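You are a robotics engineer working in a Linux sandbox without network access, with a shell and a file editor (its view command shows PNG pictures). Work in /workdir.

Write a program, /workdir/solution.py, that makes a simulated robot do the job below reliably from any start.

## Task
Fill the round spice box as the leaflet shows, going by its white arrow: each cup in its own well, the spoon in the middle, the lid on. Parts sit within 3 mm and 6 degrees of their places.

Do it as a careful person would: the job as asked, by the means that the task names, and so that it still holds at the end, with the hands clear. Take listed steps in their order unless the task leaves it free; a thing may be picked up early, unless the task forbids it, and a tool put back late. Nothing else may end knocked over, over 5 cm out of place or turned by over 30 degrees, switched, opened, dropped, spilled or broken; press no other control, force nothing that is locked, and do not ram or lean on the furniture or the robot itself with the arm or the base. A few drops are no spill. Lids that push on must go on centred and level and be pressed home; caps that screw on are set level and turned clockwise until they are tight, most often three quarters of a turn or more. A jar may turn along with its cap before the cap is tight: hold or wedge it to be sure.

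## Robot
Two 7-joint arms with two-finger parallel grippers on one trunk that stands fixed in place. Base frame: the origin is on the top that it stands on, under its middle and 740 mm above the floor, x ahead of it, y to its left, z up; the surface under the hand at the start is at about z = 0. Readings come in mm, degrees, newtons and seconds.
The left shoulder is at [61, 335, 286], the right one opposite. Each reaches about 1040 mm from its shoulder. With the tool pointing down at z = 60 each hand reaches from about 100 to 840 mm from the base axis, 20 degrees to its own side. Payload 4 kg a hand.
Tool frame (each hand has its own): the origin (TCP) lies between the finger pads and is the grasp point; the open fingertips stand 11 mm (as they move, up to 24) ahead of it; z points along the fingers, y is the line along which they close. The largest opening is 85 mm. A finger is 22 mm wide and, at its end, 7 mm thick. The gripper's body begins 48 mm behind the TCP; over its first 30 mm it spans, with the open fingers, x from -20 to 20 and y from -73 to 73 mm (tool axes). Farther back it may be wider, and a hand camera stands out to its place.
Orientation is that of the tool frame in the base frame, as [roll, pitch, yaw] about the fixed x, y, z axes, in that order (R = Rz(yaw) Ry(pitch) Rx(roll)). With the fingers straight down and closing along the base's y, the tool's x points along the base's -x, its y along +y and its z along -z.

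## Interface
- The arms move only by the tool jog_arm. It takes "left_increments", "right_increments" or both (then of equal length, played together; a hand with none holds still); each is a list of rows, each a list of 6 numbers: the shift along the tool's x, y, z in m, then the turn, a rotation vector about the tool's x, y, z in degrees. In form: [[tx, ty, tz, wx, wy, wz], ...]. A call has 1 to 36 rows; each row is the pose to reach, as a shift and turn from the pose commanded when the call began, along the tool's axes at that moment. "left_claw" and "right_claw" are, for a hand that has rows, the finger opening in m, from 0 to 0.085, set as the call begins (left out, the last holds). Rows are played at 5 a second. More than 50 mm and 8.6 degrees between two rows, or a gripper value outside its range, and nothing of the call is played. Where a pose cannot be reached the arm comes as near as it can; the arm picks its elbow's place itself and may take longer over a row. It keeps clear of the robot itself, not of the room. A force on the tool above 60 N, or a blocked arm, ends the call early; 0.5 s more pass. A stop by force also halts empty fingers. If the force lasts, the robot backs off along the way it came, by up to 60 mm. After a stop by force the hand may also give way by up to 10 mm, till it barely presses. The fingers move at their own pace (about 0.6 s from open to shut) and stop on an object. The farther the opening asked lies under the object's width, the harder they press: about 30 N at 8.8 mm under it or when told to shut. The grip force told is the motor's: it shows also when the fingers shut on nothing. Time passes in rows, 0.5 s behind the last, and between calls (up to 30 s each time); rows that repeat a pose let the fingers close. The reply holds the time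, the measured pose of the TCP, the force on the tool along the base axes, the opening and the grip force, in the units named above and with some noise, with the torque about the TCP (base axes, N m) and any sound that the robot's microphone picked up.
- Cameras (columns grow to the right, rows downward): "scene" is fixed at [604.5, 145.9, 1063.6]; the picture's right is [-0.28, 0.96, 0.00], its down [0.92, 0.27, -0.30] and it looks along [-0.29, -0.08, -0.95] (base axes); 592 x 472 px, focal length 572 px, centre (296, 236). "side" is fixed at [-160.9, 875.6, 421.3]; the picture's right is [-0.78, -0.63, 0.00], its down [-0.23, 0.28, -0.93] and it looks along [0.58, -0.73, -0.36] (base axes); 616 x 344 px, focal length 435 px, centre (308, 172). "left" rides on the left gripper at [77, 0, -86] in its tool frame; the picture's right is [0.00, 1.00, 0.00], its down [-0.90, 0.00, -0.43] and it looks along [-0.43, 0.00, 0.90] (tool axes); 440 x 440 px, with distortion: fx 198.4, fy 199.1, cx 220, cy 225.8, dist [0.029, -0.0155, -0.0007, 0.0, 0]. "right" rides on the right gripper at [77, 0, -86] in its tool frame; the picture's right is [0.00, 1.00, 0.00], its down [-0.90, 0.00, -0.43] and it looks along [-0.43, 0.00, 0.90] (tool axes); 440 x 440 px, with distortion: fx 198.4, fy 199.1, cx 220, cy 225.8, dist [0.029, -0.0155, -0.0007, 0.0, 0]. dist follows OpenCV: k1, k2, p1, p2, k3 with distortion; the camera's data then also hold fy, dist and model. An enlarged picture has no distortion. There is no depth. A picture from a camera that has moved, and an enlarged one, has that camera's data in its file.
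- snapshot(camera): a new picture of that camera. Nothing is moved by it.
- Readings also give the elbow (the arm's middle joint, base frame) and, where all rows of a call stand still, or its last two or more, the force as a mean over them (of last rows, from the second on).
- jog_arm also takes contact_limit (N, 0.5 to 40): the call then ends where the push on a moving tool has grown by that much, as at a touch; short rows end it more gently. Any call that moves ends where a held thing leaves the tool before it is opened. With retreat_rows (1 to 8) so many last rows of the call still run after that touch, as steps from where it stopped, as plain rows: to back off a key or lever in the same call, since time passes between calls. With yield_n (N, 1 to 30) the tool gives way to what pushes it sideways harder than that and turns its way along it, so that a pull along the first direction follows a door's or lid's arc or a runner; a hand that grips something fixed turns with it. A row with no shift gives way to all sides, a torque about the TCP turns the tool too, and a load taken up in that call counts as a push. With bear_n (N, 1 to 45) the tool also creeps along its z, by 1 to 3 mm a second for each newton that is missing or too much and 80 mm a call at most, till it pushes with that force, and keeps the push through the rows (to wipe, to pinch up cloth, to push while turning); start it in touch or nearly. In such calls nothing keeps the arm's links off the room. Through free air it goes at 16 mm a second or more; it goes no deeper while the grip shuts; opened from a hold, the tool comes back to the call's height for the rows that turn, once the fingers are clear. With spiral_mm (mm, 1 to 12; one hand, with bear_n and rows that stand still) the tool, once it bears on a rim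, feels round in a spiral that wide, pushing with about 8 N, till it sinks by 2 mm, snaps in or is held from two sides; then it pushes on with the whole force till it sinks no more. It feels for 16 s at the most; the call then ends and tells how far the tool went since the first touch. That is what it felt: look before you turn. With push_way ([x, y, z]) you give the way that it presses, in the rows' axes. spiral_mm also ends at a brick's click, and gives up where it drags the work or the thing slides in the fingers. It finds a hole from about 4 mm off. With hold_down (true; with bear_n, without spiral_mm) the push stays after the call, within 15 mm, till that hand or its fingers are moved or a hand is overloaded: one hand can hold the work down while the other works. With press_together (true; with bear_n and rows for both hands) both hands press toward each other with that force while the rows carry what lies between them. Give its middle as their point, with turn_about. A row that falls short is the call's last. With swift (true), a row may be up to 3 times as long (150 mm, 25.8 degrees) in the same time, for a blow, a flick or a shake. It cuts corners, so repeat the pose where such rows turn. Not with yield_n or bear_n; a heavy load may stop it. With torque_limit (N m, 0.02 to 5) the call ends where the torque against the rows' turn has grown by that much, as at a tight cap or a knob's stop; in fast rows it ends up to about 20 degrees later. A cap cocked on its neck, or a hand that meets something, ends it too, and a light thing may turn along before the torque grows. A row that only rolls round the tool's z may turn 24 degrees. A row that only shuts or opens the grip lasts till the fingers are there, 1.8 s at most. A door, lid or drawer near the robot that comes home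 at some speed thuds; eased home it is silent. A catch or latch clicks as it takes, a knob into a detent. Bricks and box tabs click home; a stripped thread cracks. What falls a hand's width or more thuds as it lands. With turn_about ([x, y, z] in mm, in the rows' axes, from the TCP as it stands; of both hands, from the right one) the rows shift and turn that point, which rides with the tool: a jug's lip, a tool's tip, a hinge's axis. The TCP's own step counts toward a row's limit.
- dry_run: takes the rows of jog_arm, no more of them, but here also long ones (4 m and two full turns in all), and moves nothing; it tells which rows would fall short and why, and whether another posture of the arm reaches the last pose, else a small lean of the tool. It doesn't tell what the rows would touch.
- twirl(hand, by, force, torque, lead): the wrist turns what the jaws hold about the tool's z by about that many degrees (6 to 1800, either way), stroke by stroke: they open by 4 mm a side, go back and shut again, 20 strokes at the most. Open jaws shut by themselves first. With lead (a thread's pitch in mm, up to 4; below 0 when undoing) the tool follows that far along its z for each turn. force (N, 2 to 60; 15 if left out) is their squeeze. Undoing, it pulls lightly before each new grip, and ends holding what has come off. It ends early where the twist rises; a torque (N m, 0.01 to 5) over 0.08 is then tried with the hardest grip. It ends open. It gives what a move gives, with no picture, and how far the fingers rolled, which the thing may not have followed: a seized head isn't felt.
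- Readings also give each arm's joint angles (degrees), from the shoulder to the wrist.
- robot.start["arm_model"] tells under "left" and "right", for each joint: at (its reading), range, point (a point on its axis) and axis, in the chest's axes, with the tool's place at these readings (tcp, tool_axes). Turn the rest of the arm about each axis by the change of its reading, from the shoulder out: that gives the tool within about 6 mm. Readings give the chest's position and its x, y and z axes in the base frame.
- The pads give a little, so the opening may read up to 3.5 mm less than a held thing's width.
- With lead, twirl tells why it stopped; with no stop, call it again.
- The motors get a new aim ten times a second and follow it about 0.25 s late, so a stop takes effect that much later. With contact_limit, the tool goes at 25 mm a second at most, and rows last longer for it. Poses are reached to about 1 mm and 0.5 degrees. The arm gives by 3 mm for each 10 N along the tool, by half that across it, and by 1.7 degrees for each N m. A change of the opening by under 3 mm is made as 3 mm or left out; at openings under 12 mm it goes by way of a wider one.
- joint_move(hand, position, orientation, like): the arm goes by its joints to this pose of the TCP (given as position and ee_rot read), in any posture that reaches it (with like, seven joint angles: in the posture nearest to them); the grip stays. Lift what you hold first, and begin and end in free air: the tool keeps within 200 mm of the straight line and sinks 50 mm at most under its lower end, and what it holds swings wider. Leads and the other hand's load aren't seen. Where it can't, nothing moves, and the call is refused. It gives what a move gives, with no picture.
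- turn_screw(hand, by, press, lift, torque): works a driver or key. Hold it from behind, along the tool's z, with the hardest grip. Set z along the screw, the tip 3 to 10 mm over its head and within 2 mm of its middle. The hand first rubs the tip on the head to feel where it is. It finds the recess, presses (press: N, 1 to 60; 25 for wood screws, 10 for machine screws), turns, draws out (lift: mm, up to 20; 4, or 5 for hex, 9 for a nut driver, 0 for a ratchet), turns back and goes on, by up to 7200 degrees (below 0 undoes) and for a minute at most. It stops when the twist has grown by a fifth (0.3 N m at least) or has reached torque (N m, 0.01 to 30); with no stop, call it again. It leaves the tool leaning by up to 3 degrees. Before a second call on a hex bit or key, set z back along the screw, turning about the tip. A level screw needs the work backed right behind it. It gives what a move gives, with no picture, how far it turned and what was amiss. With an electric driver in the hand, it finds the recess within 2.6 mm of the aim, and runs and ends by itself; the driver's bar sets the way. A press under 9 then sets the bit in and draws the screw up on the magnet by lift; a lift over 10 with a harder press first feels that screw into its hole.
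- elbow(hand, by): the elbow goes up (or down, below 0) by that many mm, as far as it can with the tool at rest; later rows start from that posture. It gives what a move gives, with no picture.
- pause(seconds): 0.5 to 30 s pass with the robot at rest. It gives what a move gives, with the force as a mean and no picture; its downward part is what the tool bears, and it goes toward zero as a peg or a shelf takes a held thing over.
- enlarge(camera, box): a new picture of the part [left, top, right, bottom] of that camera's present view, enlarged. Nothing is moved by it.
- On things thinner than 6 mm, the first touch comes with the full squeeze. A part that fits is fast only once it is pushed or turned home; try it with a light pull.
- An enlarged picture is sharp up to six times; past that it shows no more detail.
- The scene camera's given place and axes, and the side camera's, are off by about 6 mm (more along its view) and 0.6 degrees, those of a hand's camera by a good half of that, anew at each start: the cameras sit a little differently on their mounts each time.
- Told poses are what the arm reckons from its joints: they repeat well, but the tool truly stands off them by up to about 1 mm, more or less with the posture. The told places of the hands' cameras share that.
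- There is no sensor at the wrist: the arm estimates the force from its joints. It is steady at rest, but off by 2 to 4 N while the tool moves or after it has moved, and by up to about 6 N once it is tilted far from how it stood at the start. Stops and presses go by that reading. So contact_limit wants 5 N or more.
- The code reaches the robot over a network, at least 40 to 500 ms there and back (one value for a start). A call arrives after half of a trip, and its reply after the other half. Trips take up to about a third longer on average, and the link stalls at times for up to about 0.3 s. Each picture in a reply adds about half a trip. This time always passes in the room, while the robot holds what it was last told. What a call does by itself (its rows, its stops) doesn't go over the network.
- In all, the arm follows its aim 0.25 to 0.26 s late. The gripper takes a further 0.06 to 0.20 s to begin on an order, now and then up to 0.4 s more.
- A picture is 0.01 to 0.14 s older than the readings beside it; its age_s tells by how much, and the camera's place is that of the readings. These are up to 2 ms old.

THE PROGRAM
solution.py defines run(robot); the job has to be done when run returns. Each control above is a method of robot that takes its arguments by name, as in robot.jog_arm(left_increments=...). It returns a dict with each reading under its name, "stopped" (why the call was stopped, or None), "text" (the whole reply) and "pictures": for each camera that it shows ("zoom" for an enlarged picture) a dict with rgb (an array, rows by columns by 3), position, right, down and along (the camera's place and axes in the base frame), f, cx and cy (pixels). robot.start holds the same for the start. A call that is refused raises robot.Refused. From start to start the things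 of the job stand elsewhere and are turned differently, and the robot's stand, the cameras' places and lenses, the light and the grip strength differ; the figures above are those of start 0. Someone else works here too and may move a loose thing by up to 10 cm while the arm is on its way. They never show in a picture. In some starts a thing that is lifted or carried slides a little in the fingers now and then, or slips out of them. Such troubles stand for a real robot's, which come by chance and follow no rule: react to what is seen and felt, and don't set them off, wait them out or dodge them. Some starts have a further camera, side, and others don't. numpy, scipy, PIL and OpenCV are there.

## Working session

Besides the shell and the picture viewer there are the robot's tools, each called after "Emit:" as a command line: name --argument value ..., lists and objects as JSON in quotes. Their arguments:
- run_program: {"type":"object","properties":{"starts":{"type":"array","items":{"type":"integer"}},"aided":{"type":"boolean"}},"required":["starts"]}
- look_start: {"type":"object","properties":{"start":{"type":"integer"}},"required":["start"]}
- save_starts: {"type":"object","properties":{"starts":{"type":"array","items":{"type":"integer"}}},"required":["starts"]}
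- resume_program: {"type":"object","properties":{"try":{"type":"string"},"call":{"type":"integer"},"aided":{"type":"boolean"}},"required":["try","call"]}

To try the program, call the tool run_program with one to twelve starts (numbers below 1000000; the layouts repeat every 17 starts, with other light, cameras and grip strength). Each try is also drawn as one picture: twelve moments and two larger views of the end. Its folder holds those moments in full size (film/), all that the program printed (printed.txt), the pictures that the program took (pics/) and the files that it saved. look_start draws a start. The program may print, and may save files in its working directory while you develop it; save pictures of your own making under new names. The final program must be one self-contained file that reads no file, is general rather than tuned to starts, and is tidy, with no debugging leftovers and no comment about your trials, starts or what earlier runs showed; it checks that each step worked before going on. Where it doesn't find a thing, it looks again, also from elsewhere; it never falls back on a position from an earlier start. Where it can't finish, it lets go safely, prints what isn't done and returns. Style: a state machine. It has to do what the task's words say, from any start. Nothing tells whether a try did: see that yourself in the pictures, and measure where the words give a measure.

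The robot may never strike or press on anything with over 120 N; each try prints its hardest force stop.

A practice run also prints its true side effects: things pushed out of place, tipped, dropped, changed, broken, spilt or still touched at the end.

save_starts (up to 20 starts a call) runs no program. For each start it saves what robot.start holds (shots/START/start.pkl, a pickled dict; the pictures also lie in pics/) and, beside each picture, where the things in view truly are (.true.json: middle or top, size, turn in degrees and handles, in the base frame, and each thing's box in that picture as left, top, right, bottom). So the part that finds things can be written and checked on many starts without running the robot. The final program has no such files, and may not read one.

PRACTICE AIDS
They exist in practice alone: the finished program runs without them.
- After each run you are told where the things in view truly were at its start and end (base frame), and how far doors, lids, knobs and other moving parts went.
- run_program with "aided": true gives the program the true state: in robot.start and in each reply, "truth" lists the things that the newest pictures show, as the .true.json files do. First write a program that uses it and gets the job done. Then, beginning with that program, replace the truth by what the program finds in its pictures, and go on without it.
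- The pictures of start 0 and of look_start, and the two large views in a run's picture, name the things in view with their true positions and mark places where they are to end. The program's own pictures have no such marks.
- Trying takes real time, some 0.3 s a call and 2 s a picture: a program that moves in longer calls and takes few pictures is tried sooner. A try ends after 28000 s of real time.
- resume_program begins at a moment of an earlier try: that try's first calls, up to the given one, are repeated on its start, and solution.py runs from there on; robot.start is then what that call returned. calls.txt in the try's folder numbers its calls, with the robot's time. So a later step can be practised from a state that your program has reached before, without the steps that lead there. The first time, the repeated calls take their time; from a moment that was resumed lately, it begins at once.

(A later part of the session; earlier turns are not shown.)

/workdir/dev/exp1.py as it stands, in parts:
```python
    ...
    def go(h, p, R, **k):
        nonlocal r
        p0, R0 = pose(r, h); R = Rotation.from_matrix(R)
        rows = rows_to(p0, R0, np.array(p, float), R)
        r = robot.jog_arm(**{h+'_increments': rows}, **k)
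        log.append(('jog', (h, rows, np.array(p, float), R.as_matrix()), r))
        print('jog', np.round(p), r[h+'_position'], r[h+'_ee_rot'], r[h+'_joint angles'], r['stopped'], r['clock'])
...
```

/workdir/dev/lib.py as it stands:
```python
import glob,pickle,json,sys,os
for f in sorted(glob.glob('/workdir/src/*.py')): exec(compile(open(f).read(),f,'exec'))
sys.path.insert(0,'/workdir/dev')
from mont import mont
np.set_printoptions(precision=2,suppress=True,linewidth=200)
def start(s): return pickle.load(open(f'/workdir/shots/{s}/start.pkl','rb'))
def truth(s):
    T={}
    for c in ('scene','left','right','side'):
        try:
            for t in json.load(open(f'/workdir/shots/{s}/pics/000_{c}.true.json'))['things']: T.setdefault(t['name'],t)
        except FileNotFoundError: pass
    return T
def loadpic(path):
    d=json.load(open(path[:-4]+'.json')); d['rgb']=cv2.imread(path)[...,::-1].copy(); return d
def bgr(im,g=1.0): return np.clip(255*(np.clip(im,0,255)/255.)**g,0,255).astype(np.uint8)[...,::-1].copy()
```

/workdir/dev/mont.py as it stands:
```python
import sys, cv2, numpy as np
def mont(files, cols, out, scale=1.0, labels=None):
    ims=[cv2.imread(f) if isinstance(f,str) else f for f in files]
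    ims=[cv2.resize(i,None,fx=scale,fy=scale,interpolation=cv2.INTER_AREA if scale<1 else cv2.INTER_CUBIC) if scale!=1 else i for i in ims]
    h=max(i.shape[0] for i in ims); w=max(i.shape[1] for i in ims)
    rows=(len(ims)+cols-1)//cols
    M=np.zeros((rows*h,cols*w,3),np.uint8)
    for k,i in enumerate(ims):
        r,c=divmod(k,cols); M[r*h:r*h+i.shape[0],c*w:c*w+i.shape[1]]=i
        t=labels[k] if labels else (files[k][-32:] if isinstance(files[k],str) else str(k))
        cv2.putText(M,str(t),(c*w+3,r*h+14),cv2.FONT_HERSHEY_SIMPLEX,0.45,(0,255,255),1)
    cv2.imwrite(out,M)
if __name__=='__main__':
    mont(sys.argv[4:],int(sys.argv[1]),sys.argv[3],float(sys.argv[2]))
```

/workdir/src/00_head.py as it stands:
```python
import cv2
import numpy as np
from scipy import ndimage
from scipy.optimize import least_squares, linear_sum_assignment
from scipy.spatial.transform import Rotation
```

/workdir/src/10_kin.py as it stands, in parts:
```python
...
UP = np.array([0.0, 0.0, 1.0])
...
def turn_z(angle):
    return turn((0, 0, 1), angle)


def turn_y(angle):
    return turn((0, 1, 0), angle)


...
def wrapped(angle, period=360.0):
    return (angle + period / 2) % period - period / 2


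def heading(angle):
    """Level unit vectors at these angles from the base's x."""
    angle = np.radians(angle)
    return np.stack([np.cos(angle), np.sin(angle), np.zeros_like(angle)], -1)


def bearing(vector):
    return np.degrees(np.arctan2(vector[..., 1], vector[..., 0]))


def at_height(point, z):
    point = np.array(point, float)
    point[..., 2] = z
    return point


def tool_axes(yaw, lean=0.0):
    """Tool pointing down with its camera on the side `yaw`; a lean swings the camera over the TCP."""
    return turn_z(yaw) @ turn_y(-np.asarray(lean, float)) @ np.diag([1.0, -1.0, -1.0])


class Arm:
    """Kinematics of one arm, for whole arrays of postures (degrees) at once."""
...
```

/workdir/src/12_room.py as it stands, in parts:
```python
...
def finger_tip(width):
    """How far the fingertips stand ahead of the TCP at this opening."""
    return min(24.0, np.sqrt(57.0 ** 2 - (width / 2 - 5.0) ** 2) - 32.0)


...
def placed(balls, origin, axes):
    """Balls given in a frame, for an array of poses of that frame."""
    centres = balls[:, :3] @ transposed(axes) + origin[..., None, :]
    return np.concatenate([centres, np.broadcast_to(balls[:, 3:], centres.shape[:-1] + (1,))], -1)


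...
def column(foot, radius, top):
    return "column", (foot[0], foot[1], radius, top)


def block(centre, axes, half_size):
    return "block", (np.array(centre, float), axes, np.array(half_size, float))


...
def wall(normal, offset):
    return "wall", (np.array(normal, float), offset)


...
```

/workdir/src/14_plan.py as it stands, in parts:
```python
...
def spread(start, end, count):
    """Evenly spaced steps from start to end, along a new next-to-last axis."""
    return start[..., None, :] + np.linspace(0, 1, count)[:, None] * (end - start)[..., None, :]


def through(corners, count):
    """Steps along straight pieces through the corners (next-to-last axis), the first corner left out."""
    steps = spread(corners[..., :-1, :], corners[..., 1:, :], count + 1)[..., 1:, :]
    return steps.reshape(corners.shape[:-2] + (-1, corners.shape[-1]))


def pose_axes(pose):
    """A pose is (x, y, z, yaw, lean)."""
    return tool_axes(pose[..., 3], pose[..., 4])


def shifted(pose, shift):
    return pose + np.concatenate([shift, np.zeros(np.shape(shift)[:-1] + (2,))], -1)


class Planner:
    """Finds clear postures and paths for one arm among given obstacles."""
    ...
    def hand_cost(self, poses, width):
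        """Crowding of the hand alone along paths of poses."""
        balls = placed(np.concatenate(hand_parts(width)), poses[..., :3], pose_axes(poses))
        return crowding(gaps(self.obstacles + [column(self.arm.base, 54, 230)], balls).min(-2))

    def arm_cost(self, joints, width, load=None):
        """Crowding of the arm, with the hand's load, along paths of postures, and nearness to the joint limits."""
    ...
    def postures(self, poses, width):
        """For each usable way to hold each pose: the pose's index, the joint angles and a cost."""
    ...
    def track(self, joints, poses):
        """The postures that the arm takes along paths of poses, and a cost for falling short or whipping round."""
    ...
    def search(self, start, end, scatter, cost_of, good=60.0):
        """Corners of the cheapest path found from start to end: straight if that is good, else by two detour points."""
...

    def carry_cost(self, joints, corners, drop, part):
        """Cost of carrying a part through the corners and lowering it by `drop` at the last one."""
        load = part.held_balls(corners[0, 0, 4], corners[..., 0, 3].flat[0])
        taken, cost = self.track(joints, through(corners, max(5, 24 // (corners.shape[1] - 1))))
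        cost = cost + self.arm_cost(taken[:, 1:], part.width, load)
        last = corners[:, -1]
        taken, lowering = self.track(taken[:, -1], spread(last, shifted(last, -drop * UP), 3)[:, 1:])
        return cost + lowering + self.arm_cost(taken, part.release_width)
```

```bash
cd /workdir; python3 - <<'E'
s=open('src/14_plan.py').read()
s=s[:s.index('    def carry_cost')]
s+='''    def carry_cost(self, joints, corners, part, drop):
        """Cost of carrying a part through the corners and of lowering it by `drop` at the last one."""
        taken, cost = self.track(joints, through(corners, 24 // (corners.shape[1] - 1)))
        cost = cost + self.arm_cost(taken[:, 1:], part.kind.width, part.kind.load(corners[0, 0, 4]))
        last = corners[:, -1]
        taken, lowering = self.track(taken[:, -1], spread(last, shifted(last, -drop * UP), 4)[:, 1:])
        return cost + lowering + self.arm_cost(taken, part.kind.release)

    def carry(self, joints, starts, costs, part, goal):
        """The best way to bring a part over its goal from any of the lifted starts: index, corners and cost."""
        kind, lean = part.kind, starts[0, 4]
        drop = kind.carry_height - goal.foot[2]
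        if kind.round:
            yaws = np.arange(0.0, 360.0, 12.0)
        else:
            yaws = np.unique(np.round(wrapped(starts[:, 3] + goal.yaw - part.yaw), 2))
        ends = goal.grasps(yaws, lean)
        end_costs = self.hand_cost(spread(ends, shifted(ends, drop * UP), 3), kind.release)
        reached = np.isin(np.arange(len(ends)), self.postures(ends, kind.release)[0])
        pairs = []
        for i, start in enumerate(starts):
            swing = wrapped(bearing(goal.foot - self.arm.base) - bearing(start[:3] - self.arm.base))
            for j in np.flatnonzero(reached & (end_costs < BLOCKED)):
                if kind.round or abs(wrapped(yaws[j] - start[3] - goal.yaw + part.yaw)) < 0.1:
                    for roll in wrapped(yaws[j] - start[3] - swing) + np.array([-360, 0, 360]):
                        if abs(roll) < 300:
                            pairs.append((costs[i] + end_costs[j] + 0.06 * abs(roll), i, j, start[3] + swing + roll))
        if not pairs:
            return 0, None, np.inf
        pairs = np.array(sorted(pairs))
        pairs = pairs[np.unique(np.linspace(0, 1, 130) ** 2.5 * (len(pairs) - 1) // 1 + np.arange(130)).astype(int) % len(pairs)]
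        index = pairs[:, 1].astype(int)
        ends = shifted(ends[pairs[:, 2].astype(int)], drop * UP)
        ends[:, 3] = pairs[:, 3]
        corners = np.stack([starts[index], ends], 1)
        totals = costs[index] + self.carry_cost(joints[index], corners, part, drop)
        order = np.argsort(totals)
        best = index[order[0]], corners[order[0]], totals[order[0]]
        for k in order[[0, len(order) // 8, len(order) // 3]] if best[2] >= BLOCKED else ():
            def cost_of(tries):
                tries[..., 2] = np.maximum(tries[..., 2], corners[k, :, 2].min())
                return self.carry_cost(np.repeat(joints[index[k]][None], len(tries), 0), tries, part, drop)

            found, cost = self.search(*corners[k], np.array([70, 70, 60, 30, 0.0]), cost_of, good=80.0)
            if cost + costs[index[k]] < best[2]:
                best = index[k], found, cost + costs[index[k]]
            if best[2] < BLOCKED:
                break
        return best

    def pick(self, part, goal, lean, shunned=()):
        """The best grasp at this lean from which the part can be brought to its goal, or None."""
        kind = part.kind
        yaws = np.arange(0.0, 360.0, 10.0) if kind.round else part.yaw + np.array([0.0, 180.0])
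        grasps = part.grasps(np.array([y for y in yaws if all(abs(wrapped(y - s)) > 15 for s in shunned)]), lean)
        hovers = shifted(grasps, -kind.hover * pose_axes(grasps)[..., 2])
        clear = self.hand_cost(spread(hovers, grasps, 4), kind.opening) < BLOCKED
        grasps, hovers = grasps[clear], hovers[clear]
        index, joints, _ = self.postures(hovers, kind.opening) if clear.any() else ((), None, None)
        if not len(index):
            return None
        grasps, hovers = grasps[index], hovers[index]
        taken, costs = self.track(joints, spread(hovers, grasps, 5)[:, 1:])
        costs = costs + self.arm_cost(taken, kind.opening) + 0.1 * np.abs(joints[:, 2])
        lifts = np.stack([part.lift(grasps, backward) for backward in (False, True)])
        tracks = [self.track(taken[:, -1], through(lift, 2)) for lift in lifts]
        lifting = np.array([cost + self.arm_cost(path[:, 2:], kind.width, kind.load(lean)) + 10 * backward
                            for backward, (path, cost) in enumerate(tracks)])
        way, rows = lifting.argmin(0), np.arange(len(costs))
        lifts, costs = lifts[way, rows], costs + lifting[way, rows]
        lifted = np.array([path[:, -1] for path, _ in tracks])[way, rows]
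        order = np.argsort(costs)
        order = order[costs[order] < BLOCKED]
        order = order[np.sort(np.unique(index[order] * 2 + (joints[order, 5] > 0), return_index=True)[1])][:16]
        if not len(order):
            return None
        best, _, cost = self.carry(lifted[order], lifts[order, -1], costs[order], part, goal)
        k = order[best]
        return Pick(joints[k], hovers[k], grasps[k], bool(way[k]), cost) if cost < BLOCKED else None
'''
open('src/14_plan.py','w').write(s)
s=open('src/00_head.py').read()
open('src/00_head.py','w').write('from dataclasses import dataclass, replace\n\n'+s)
E
cat > src/13_parts.py <<'E'


# ---------------------------------------------------------------- the parts as loads

def ring_of_balls(radius, z, count, size):
    return np.column_stack([(radius - size) * heading(np.arange(count) * 360.0 / count) + z * UP, np.full(count, size)])


@dataclass(eq=False)
class Kind:
    """How a kind of part is held and carried."""
    height: float
    width: float         # between the pads
    opening: float       # of the fingers on the way down to it
    release: float       # of the fingers when letting go
    overlap: float       # how far the fingertips reach below its top
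    hover: float         # distance from which the hand looks before it takes it
    carry_height: float  # of its underside
    leans: tuple
    balls: np.ndarray
    grip_x: float = 0.0
    round: bool = True

    def tcp_over_foot(self, lean):
        """The TCP seen from the part's foot, for a tool with yaw 0."""
        lowest = 8 * np.cos(np.radians(lean)) + 11 * np.sin(np.radians(lean))
        return (self.height - self.overlap + lowest) * UP - (finger_tip(self.width) - 8) * tool_axes(0.0, lean)[:, 2]

    def load(self, lean):
        axes = tool_axes(0.0, lean)
        return placed(self.balls, -self.tcp_over_foot(lean) @ axes, axes.T)


CUP = Kind(CUP_HEIGHT, 48, 66, 58, 18, 70, 54, (0, 12, 22, 32, 42, 52, 62),
           np.concatenate([ring_of_balls(CUP_RADIUS, z, 6, 8) for z in (8, 24)]))
SPOON = Kind(SPOON_HEIGHT, 12, 28, 22, 8, 70, 54, (0, 12, 22),
             np.array([(x, 0, 8, 10) for x in np.linspace(-50, 50, 6)]), grip_x=-12.0, round=False)
LID = Kind(LID_HEIGHT, 21, 50, 45, 14, 80, 56, (0, 12, 22),
           np.concatenate([ring_of_balls(LID_RADIUS, z, 24, 8) for z in (8, 34)] + [ring_of_balls(60, 8, 6, 8)]))


@dataclass(eq=False)
class Part:
    """A part, or the place where it is to go. The foot is the middle of its underside."""
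    name: str
    kind: Kind
    foot: np.ndarray
    yaw: float = 0.0

    def grasps(self, yaws, lean):
        tcp = self.foot + self.kind.grip_x * heading(self.yaw) + turn_z(yaws) @ self.kind.tcp_over_foot(lean)
        return np.column_stack([tcp, yaws, np.full(len(yaws), lean)])

    def lift(self, grasps, backward):
        """Corners of the way up to carrying height: straight up, or back along the tool from under an overhang."""
        rise = max(self.kind.carry_height - self.foot[2], 14.0)
        along = pose_axes(grasps)[..., 2]
        way = along / along[..., 2:] if backward else UP + 0 * along
        clear = shifted(grasps, 12 * UP + 0 * along)
        return np.stack([grasps, clear, shifted(clear, (rise - 12) * way)], -2)

    def obstacles(self):
        top = self.foot[2] + self.kind.height
        if self.kind is CUP:
            return [column(self.foot, CUP_RADIUS + 1, top)]
        if self.kind is LID:
            return [column(self.foot, LID_RADIUS + 2, self.foot[2] + LID_SKIRT), column(self.foot, KNOB_RADIUS + 2, top)]
        return [block(at_height(self.foot, 0), turn_z(self.yaw), (42, 13, top))]


@dataclass(eq=False)
class Pick:
    joints: np.ndarray
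    hover: np.ndarray
    grasp: np.ndarray
    backward: bool
    cost: float
E
cat > dev/tplan.py <<'E'
exec(open('/workdir/dev/lib.py').read())
import time
ORDER=['cardamom','rose petal','clove','turmeric','dried peel','cinnamon','rock sugar','chilli']
def setup(s):
    d=start(s); T=truth(s)
    arms={h:Arm(d['arm_model'][h],np.array(d['chest position']),d['chest axes']) for h in HANDS}
    L=T['spice box leaflet']; u=heading(L['yaw']+90.); foot=at_height(L['centre'],0)-96.5*u
    ax=turn_z(L['yaw']+90.)@turn_y(-62)
    t=T['cup tray']; tu=heading(t['yaw']+90.); tv=heading(t['yaw']+180.); tc=np.array(t['centre'])
    fixed=[TABLE]+MAST+[block(foot+ax[:,0]*148,ax,(155,218,10)),wall(tu,tc@tu+320),wall(-tv,-tc@tv+860),wall(tv,max(tc@tv+320,arms['left'].base@tv+210))]
    if 'napkin' in T: n=np.array(T['napkin']['centre']); fixed+=[column(n+dx*tu,40,55) for dx in (-50,0,50)]
    parts={n:Part(n,CUP,at_height(T[n+' cup']['centre'],T[n+' cup']['foot_top_z'][0])) for n in ORDER}
    parts['spoon']=Part('spoon',SPOON,at_height(T['spice spoon']['centre'],11),T['spice spoon']['yaw']+180)
    parts['lid']=Part('lid',LID,at_height(T['clear lid']['centre'],0))
    B=at_height(T['spice box']['centre'],0); yaw=T['spice box']['yaw']-90
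    goals={n:Part(n,CUP,B+WELL_RING*heading(yaw+a)+10*UP) for n,a in zip(ORDER,WELL_ANGLES)}
    goals['spoon']=Part('spoon',SPOON,B+15*UP,yaw-90); goals['lid']=Part('lid',LID,B+12*UP)
    return arms,fixed+[column(B,114,20)],parts,goals
if __name__=='__main__':
  for s in map(int,sys.argv[1:]):
    arms,fixed,parts,goals=setup(s); out=[]
    for n in parts:
        t0=time.time(); res=[]
        for h in HANDS if n!='lid' else HANDS[::-1]:
            o=arms['right' if h=='left' else 'left']
            obs=fixed+[column(o.base,75,700)]+[x for m,p in parts.items() if m!=n for x in p.obstacles()]
            P=Planner(arms[h],obs)
            for lean in parts[n].kind.leans:
                pk=P.pick(parts[n],goals[n],lean)
                if pk: res.append(f'{h[0]}{lean}:{pk.cost:.0f}'+'b'*pk.backward)
                if pk and pk.cost<90: break
            if pk and pk.cost<90: break
        out.append(f"{n[:5]} {' '.join(res)} ({time.time()-t0:.0f}s)")
        parts[n]=goals[n]
    print(s,' | '.join(out),flush=True)
E
export OMP_NUM_THREADS=1; (python3 dev/tplan.py 0 2 4 6 8 10 12 14 16 > dev/o1.txt & python3 dev/tplan.py 1 3 5 7 9 11 13 15 > dev/o2.txt; wait); cat dev/o1.txt dev/o2.txt
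```

```text
0 carda l0:37 (1s) | rose  l22:142 l32:72 (1s) | clove l0:37 (0s) | turme l12:106 l22:51 (1s) | dried l0:43 (0s) | cinna l0:39 (0s) | rock  l0:136 l12:47 (1s) | chill l0:36 (0s) | spoon l12:83 (0s) | lid r0:40 (1s)
2 carda l0:37 (0s) | rose  l22:126 l32:66 (1s) | clove l0:39 (1s) | turme l32:68 (1s) | dried l0:37 (1s) | cinna l0:34 (0s) | rock  l0:83 (0s) | chill l0:33 (0s) | spoon l12:80 (0s) | lid r0:44 (1s)
4 carda l0:41 (0s) | rose  l22:138 l32:67 (1s) | clove l0:40 (0s) | turme l12:73 (0s) | dried l0:36 (0s) | cinna l0:33 (0s) | rock  l0:59 (0s) | chill l0:32 (0s) | spoon l12:79 (0s) | lid r0:46 (1s)
6 carda l12:79 (0s) | rose  l52:237b l62:169b r52:190b r62:185b (7s) | clove l12:119 l22:62 (1s) | turme l0:54 (0s) | dried l0:39 (0s) | cinna l0:33 (0s) | rock  l0:54 (0s) | chill l0:97 l12:44 (1s) | spoon l12:87 (0s) | lid r0:37 (1s)
8 carda l0:45 (0s) | rose  l12:60 (1s) | clove l0:38 (0s) | turme l32:69 (0s) | dried l0:37 (0s) | cinna l0:33 (0s) | rock  l0:106 l12:44 (1s) | chill l0:33 (0s) | spoon l12:81 (0s) | lid r0:43 (1s)
10 carda l0:49 (0s) | rose  l22:66 (0s) | clove l0:39 (0s) | turme l0:38 (0s) | dried l0:39 (0s) | cinna l0:35 (0s) | rock  l0:92 l12:43 (1s) | chill l0:33 (0s) | spoon l12:83 (0s) | lid r0:76 (1s)
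12 carda l0:43 (0s) | rose  l0:136 l12:51 (1s) | clove l0:37 (0s) | turme l12:71 (0s) | dried l0:39 (0s) | cinna l0:36 (0s) | rock  l22:119 l32:57 (1s) | chill l0:34 (0s) | spoon l12:80 (0s) | lid r0:41 (1s)
14 carda l0:42 (0s) | rose  l32:71 (0s) | clove l0:39 (0s) | turme l0:35 (0s) | dried l0:37 (0s) | cinna l0:33 (0s) | rock  l32:92 l42:53 (1s) | chill l0:33 (0s) | spoon l12:79 (0s) | lid r0:44 (1s)
16 carda l0:59 (0s) | rose  l32:84 (0s) | clove l0:38 (0s) | turme l0:48 (0s) | dried l0:37 (0s) | cinna l0:35 (0s) | rock  l0:84 (0s) | chill l0:33 (0s) | spoon l12:80 (0s) | lid r0:43 (1s)
1 carda l0:40 (0s) | rose  l22:83 (0s) | clove l0:37 (0s) | turme l0:94 l12:46 (1s) | dried l0:39 (1s) | cinna l0:39 (0s) | rock  l0:81 (0s) | chill l0:36 (1s) | spoon l12:83 (0s) | lid r0:41 (1s)
3 carda l0:52 (0s) | rose  l32:95 l42:79 (1s) | clove l0:38 (0s) | turme l0:51 (1s) | dried l0:37 (1s) | cinna l0:35 (0s) | rock  l0:84 (1s) | chill l0:35 (1s) | spoon l12:80 (0s) | lid r0:42 (1s)
5 carda l0:42 (0s) | rose  l32:77 (0s) | clove l0:38 (0s) | turme l12:54 (0s) | dried l0:38 (0s) | cinna l0:33 (0s) | rock  l0:84 (0s) | chill l0:36 (0s) | spoon l12:80 (0s) | lid r0:51 (1s)
7 carda l0:41 (0s) | rose  l32:86 (0s) | clove l0:40 (0s) | turme l0:43 (0s) | dried l0:36 (0s) | cinna l0:30 (0s) | rock  l12:48 (1s) | chill l0:32 (0s) | spoon l12:79 (0s) | lid r0:43 (1s)
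9 carda l0:53 (0s) | rose  l22:113 l32:59 (1s) | clove l0:39 (0s) | turme l22:128 l32:64 (1s) | dried l0:39 (0s) | cinna l0:38 (0s) | rock  l0:76 (0s) | chill l0:34 (0s) | spoon l12:84 (0s) | lid r0:66 (1s)
11 carda l0:40 (0s) | rose  l22:164 l32:81 (1s) | clove l0:36 (0s) | turme l0:95 l12:46 (1s) | dried l0:40 (0s) | cinna l0:41 (0s) | rock  l0:135 l12:47 (1s) | chill l0:38 (0s) | spoon l12:82 (0s) | lid r0:41 (1s)
13 carda l0:76 (0s) | rose  l12:121 l22:65 (1s) | clove l0:40 (0s) | turme l12:53 (1s) | dried l0:38 (0s) | cinna l0:46 (0s) | rock  l12:68 (0s) | chill l0:41 (0s) | spoon l12:93 l22:93 r12:79 (1s) | lid r0:74 (1s)
15 carda l0:42 (0s) | rose  l12:52 (1s) | clove l0:39 (0s) | turme l0:72 (0s) | dried l0:36 (0s) | cinna l0:34 (0s) | rock  l22:134 l32:58 (1s) | chill l0:35 (0s) | spoon l12:80 (0s) | lid r0:42 (1s)
```

```bash
cd /workdir; ls; ls src dev runs; wc -l src/*; cat src/00_head.py src/05_const.py src/10_kin.py src/12_room.py
```

```text
dev
pics
runs
shots
solution.py
src
start0
dev:
ba.py
exp1.py
ik1.py
kin.py
lib.py
m1.png
m2.png
m3.png
mont.py
o1.txt
o2.txt
tplan.py
vis.py

runs:
002_start6
003_start13
004_start13
006_start3
007_start9

src:
00_head.py
05_const.py
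10_kin.py
12_room.py
13_parts.py
14_plan.py
20_view.py
    8 src/00_head.py
   15 src/05_const.py
  127 src/10_kin.py
   98 src/12_room.py
   77 src/13_parts.py
  185 src/14_plan.py
  103 src/20_view.py
  613 total
from dataclasses import dataclass, replace

import cv2
import numpy as np
from scipy import ndimage
from scipy.optimize import least_squares, linear_sum_assignment
from scipy.spatial.transform import Rotation

HANDS = ("left", "right")

# The parts, in mm. The box's own x axis is the way its arrow points.
BOX_RADIUS, BOX_TOP, LEDGE_TOP, PLATEAU_RADIUS = 114.0, 20.0, 12.2, 106.4
WELL_RING, WELL_RADIUS, WELL_LIP, WELL_FLOOR = 78.1, 24.7, 18.7, 10.0
WELL_ANGLES = -112.5 - 45.0 * np.arange(8)  # the leaflet's order: the four far wells, then the four near ones
SLOT = [(-13.9, -43.0), (13.9, -43.0), (13.9, 43.0), (-13.9, 43.0)]
SLOT_FLOOR = 15.0
ARROW = [(21.6, -13.5), (46.5, 0.0), (21.6, 13.5)]
CUP_RADIUS, CUP_HEIGHT, TRAY_FLOOR = 24.0, 32.0, 4.0
SPOON_HEIGHT, SPOON_REST = 13.0, 11.0
LID_RADIUS, LID_SKIRT, LID_HEIGHT, KNOB_RADIUS = 112.5, 42.0, 61.0, 10.5
SHEET_WIDTH, SHEET_HEIGHT, SHEET_SLOPE = 420.0, 297.0, 62.0


# ---------------------------------------------------------------- geometry

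UP = np.array([0.0, 0.0, 1.0])


def turn(axis, angle):
    """Rotation matrices about one axis, for an angle or an array of angles in degrees."""
    x, y, z = axis
    cross = np.array([[0, -z, y], [z, 0, -x], [-y, x, 0]], float)
    angle = np.radians(np.asarray(angle, float))[..., None, None]
    return np.eye(3) + np.sin(angle) * cross + (1 - np.cos(angle)) * (cross @ cross)


def turn_z(angle):
    return turn((0, 0, 1), angle)


def turn_y(angle):
    return turn((0, 1, 0), angle)


def apply(rotation, vector):
    return np.einsum("...ij,...j->...i", rotation, vector)


def transposed(rotation):
    return np.swapaxes(rotation, -1, -2)


def length(vector):
    return np.linalg.norm(vector, axis=-1)


def wrapped(angle, period=360.0):
    return (angle + period / 2) % period - period / 2


def heading(angle):
    """Level unit vectors at these angles from the base's x."""
    angle = np.radians(angle)
    return np.stack([np.cos(angle), np.sin(angle), np.zeros_like(angle)], -1)


def bearing(vector):
    return np.degrees(np.arctan2(vector[..., 1], vector[..., 0]))


def at_height(point, z):
    point = np.array(point, float)
    point[..., 2] = z
    return point


def tool_axes(yaw, lean=0.0):
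    """Tool pointing down with its camera on the side `yaw`; a lean swings the camera over the TCP."""
    return turn_z(yaw) @ turn_y(-np.asarray(lean, float)) @ np.diag([1.0, -1.0, -1.0])


class Arm:
    """Kinematics of one arm, for whole arrays of postures (degrees) at once."""

    def __init__(self, model, chest, chest_axes):
        frame = np.array(chest_axes, float).T
        self.limits = np.array(model["range"], float)
        self.zero = np.array(model["at"], float)
        self.points = np.array(model["point"]) @ frame.T + chest
        self.axes = np.array(model["axis"]) @ frame.T
        self.axes /= length(self.axes)[:, None]
        self.tcp = frame @ model["tcp"] + chest
        self.tool = Rotation.from_matrix(frame @ np.array(model["tool_axes"]).T).as_matrix()
        self.tcp, self.tool, self.points, self.axes = self.forward(np.zeros(7))
        self.zero = np.zeros(7)
        self.signs = np.sign(self.axes[np.arange(7), [2, 1, 2, 1, 2, 1, 2]])
        self.base = at_height(self.points[0], 0.0)

    def forward(self, joints):
        """TCP, tool axes, and each joint's point and axis."""
        rotation = np.broadcast_to(np.eye(3), joints.shape[:-1] + (3, 3))
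        shift = np.zeros(joints.shape[:-1] + (3,))
        points, axes = [], []
        for i in range(7):
            points.append(rotation @ self.points[i] + shift)
            axes.append(rotation @ self.axes[i])
            rotation = rotation @ turn(self.axes[i], joints[..., i] - self.zero[i])
            shift = points[-1] - rotation @ self.points[i]
        return rotation @ self.tcp + shift, rotation @ self.tool, np.stack(points, -2), np.stack(axes, -2)

    def follow(self, joints, tcp, tool, rounds=2):
        """The posture reached by the least joint motion toward a nearby pose, and how far it misses."""
        for done in range(rounds + 1):
            now, now_tool, points, axes = self.forward(joints)
            twist = np.cross(transposed(now_tool), transposed(tool)).sum(-2) / 2
            error = np.concatenate([(tcp - now) / 1000, twist], -1)
            if done == rounds:
                return joints, 1000 * length(error[..., :3]) + 200 * length(now_tool - tool).max(-1)
            moves = np.concatenate([np.cross(axes, now[..., None, :] - points) / 1000, axes], -1)
            weights = np.linalg.solve(transposed(moves) @ moves + 1e-4 * np.eye(6), error[..., None])
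            joints = joints + np.degrees(np.clip((moves @ weights)[..., 0], -0.5, 0.5))

    def posture(self, tcp, tool, swivel, flip):
        """Joint angles for a pose, with the elbow swung `swivel` from upright and the wrist bent to the side `flip`."""
        shoulder, elbow, wrist = self.points[[1, 3, 5], 2]
        upper, fore, hand = elbow - shoulder, wrist - elbow, self.tcp[2] - wrist
        span = tcp - hand * tool[..., 2] - at_height(self.base, shoulder)
        reach = length(span)[..., None]
        along = span / reach
        raised = UP - along[..., 2:] * along
        raised /= length(raised)[..., None] + 1e-9
        swivel = np.radians(swivel)[..., None]
        outward = np.cos(swivel) * raised + np.sin(swivel) * np.cross(along, raised)
        cosine = np.clip((upper ** 2 + reach ** 2 - fore ** 2) / (2 * upper * reach), -1, 1)
        first = cosine * along + np.sqrt(1 - cosine ** 2) * outward
        back = wrapped(bearing(first) - bearing(span))
        leans_back = np.abs(back) > 110
        q1 = wrapped(bearing(first) + 180 * leans_back)
        q2 = np.degrees(np.arccos(first[..., 2])) * np.where(leans_back, -1, 1)
        frame = turn_z(q1) @ turn_y(q2)
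        second = apply(transposed(frame), span - upper * first)
        q3, q4 = bearing(second), np.degrees(np.arccos(np.clip(second[..., 2] / length(second), -1, 1)))
        rest = transposed(frame @ turn_z(q3) @ turn_y(q4)) @ tool @ self.tool.T
        q5, q6 = bearing(rest[..., 2] * np.asarray(flip)[..., None]), flip * np.degrees(np.arccos(np.clip(rest[..., 2, 2], -1, 1)))
        q7 = bearing((transposed(turn_z(q5) @ turn_y(q6)) @ rest)[..., 0])
        return self.follow(np.stack([q1, q2, q3, q4, q5, q6, q7], -1) * self.signs, tcp, tool, rounds=3)

    def slack(self, joints):
        """Degrees left to the nearest joint limit."""
        return np.minimum(joints - self.limits[:, 0], self.limits[:, 1] - joints).min(-1)


# ---------------------------------------------------------------- bodies and obstacles

def finger_tip(width):
    """How far the fingertips stand ahead of the TCP at this opening."""
    return min(24.0, np.sqrt(57.0 ** 2 - (width / 2 - 5.0) ** 2) - 32.0)


def hand_parts(width):
    """The hand as convex parts, each an array of balls (x, y, z, radius) in the tool frame."""
    tip, half = finger_tip(width), width / 2
    parts = []
    for side in (-1, 1):
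        parts.append([(x, side * (half + y), tip - 2, 2) for x in (-9, 0, 9) for y in (2, 5)]
                     + [(x, side * (half + 7), tip - z, 6) for x in (-6, 6) for z in (12, 22, 32)])
        parts.append([(x, side * (half + y), tip - 47, 11) for x in (-8, 8) for y in (10, 22)]
                     + [(0, side * (half + 22 + k * (36 - half)), tip - 47 - k * (39 + tip), 16) for k in (0.3, 0.65, 1)])
    parts.append([(0, y, -68, 22) for y in (-22, 0, 22)])
    parts.append([(-44, y, z, 16) for y in (-8, 8) for z in (-90, -112)])
    parts.append([(80, 0, -100, 23), (55, 0, -113, 10)])
    parts.append([(57, y, -150, 26) for y in (-26, 0, 26)])
    parts.append([(0, 0, z, radius) for z, radius in ((-120, 42), (-150, 42), (-185, 44), (-220, 48), (-260, 52))])
    return [np.array(part, float) for part in parts]


def placed(balls, origin, axes):
    """Balls given in a frame, for an array of poses of that frame."""
    centres = balls[:, :3] @ transposed(axes) + origin[..., None, :]
    return np.concatenate([centres, np.broadcast_to(balls[:, 3:], centres.shape[:-1] + (1,))], -1)


def link_balls(points):
    """Balls along the upper arm (the first six) and the forearm."""
    shoulder, elbow, wrist = (points[..., i, None, :] for i in (1, 3, 5))
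    upper = shoulder + np.linspace(0, 1, 7)[:-1, None] * (elbow - shoulder)
    fore = elbow + np.linspace(0, 1, 6)[:, None] * (wrist - elbow)
    centres = np.concatenate([upper, fore], -2)
    radii = np.array([72, 68, 52, 50, 52, 66, 70, 62, 48, 46, 56, 60], float)
    return np.concatenate([centres, np.broadcast_to(radii[:, None], centres.shape[:-1] + (1,))], -1)


def column(foot, radius, top):
    return "column", (foot[0], foot[1], radius, top)


def block(centre, axes, half_size):
    return "block", (np.array(centre, float), axes, np.array(half_size, float))


def rod(start, end, radius):
    return "rod", (np.array(start, float), np.array(end, float), radius)


def wall(normal, offset):
    return "wall", (np.array(normal, float), offset)


def distance_to(obstacle, points):
    kind, shape = obstacle
    if kind == "wall":
        return shape[1] - points @ shape[0]
    if kind == "rod":
        start, end, radius = shape
        share = np.clip((points - start) @ (end - start) / max(length(end - start) ** 2, 1e-9), 0, 1)
        return length(points - start - share[..., None] * (end - start)) - radius
    if kind == "column":
        x, y, radius, top = shape
        beyond = np.stack([np.hypot(points[..., 0] - x, points[..., 1] - y) - radius, points[..., 2] - top], -1)
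    else:
        beyond = np.abs((points - shape[0]) @ shape[1]) - shape[2]
    return length(np.maximum(beyond, 0)) + np.minimum(beyond.max(-1), 0)


def gaps(obstacles, balls, horizon=30.0):
    """For each set of balls, its gap to each obstacle, up to the horizon."""
    sets = balls.reshape(-1, *balls.shape[-2:])
    result = np.full((len(sets), len(obstacles) + 1), horizon)
    for first in range(0, sets.shape[1], 6):
        group = sets[:, first:first + 6]
        middle = group[..., :3].mean(1)
        size = (length(group[..., :3] - middle[:, None]) + group[..., 3]).max(1)
        for i, obstacle in enumerate(obstacles):
            near = np.flatnonzero(distance_to(obstacle, middle) - size < horizon)
            if len(near):
                gap = (distance_to(obstacle, group[near, :, :3]) - group[near, :, 3]).min(1)
                result[near, i] = np.minimum(result[near, i], gap)
    return result.reshape(balls.shape[:-2] + (-1,))


def crowding(gap):
    """A cost that grows as the gaps along the last axis close, and soars once one is shut."""
    return (40 * np.exp(-np.maximum(gap, 0) / 5) + np.where(gap < 0, BLOCKED - 50 * gap, 0)).sum(-1)


BLOCKED = 1000.0
TABLE = wall(-UP, 0.0)
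MAST = [column((0, 0), 56, 75), block((-28, 0, 104), np.eye(3), (97, 36, 23)), rod((0, 0, 110), (-245, 0, 1000), 28)]
```

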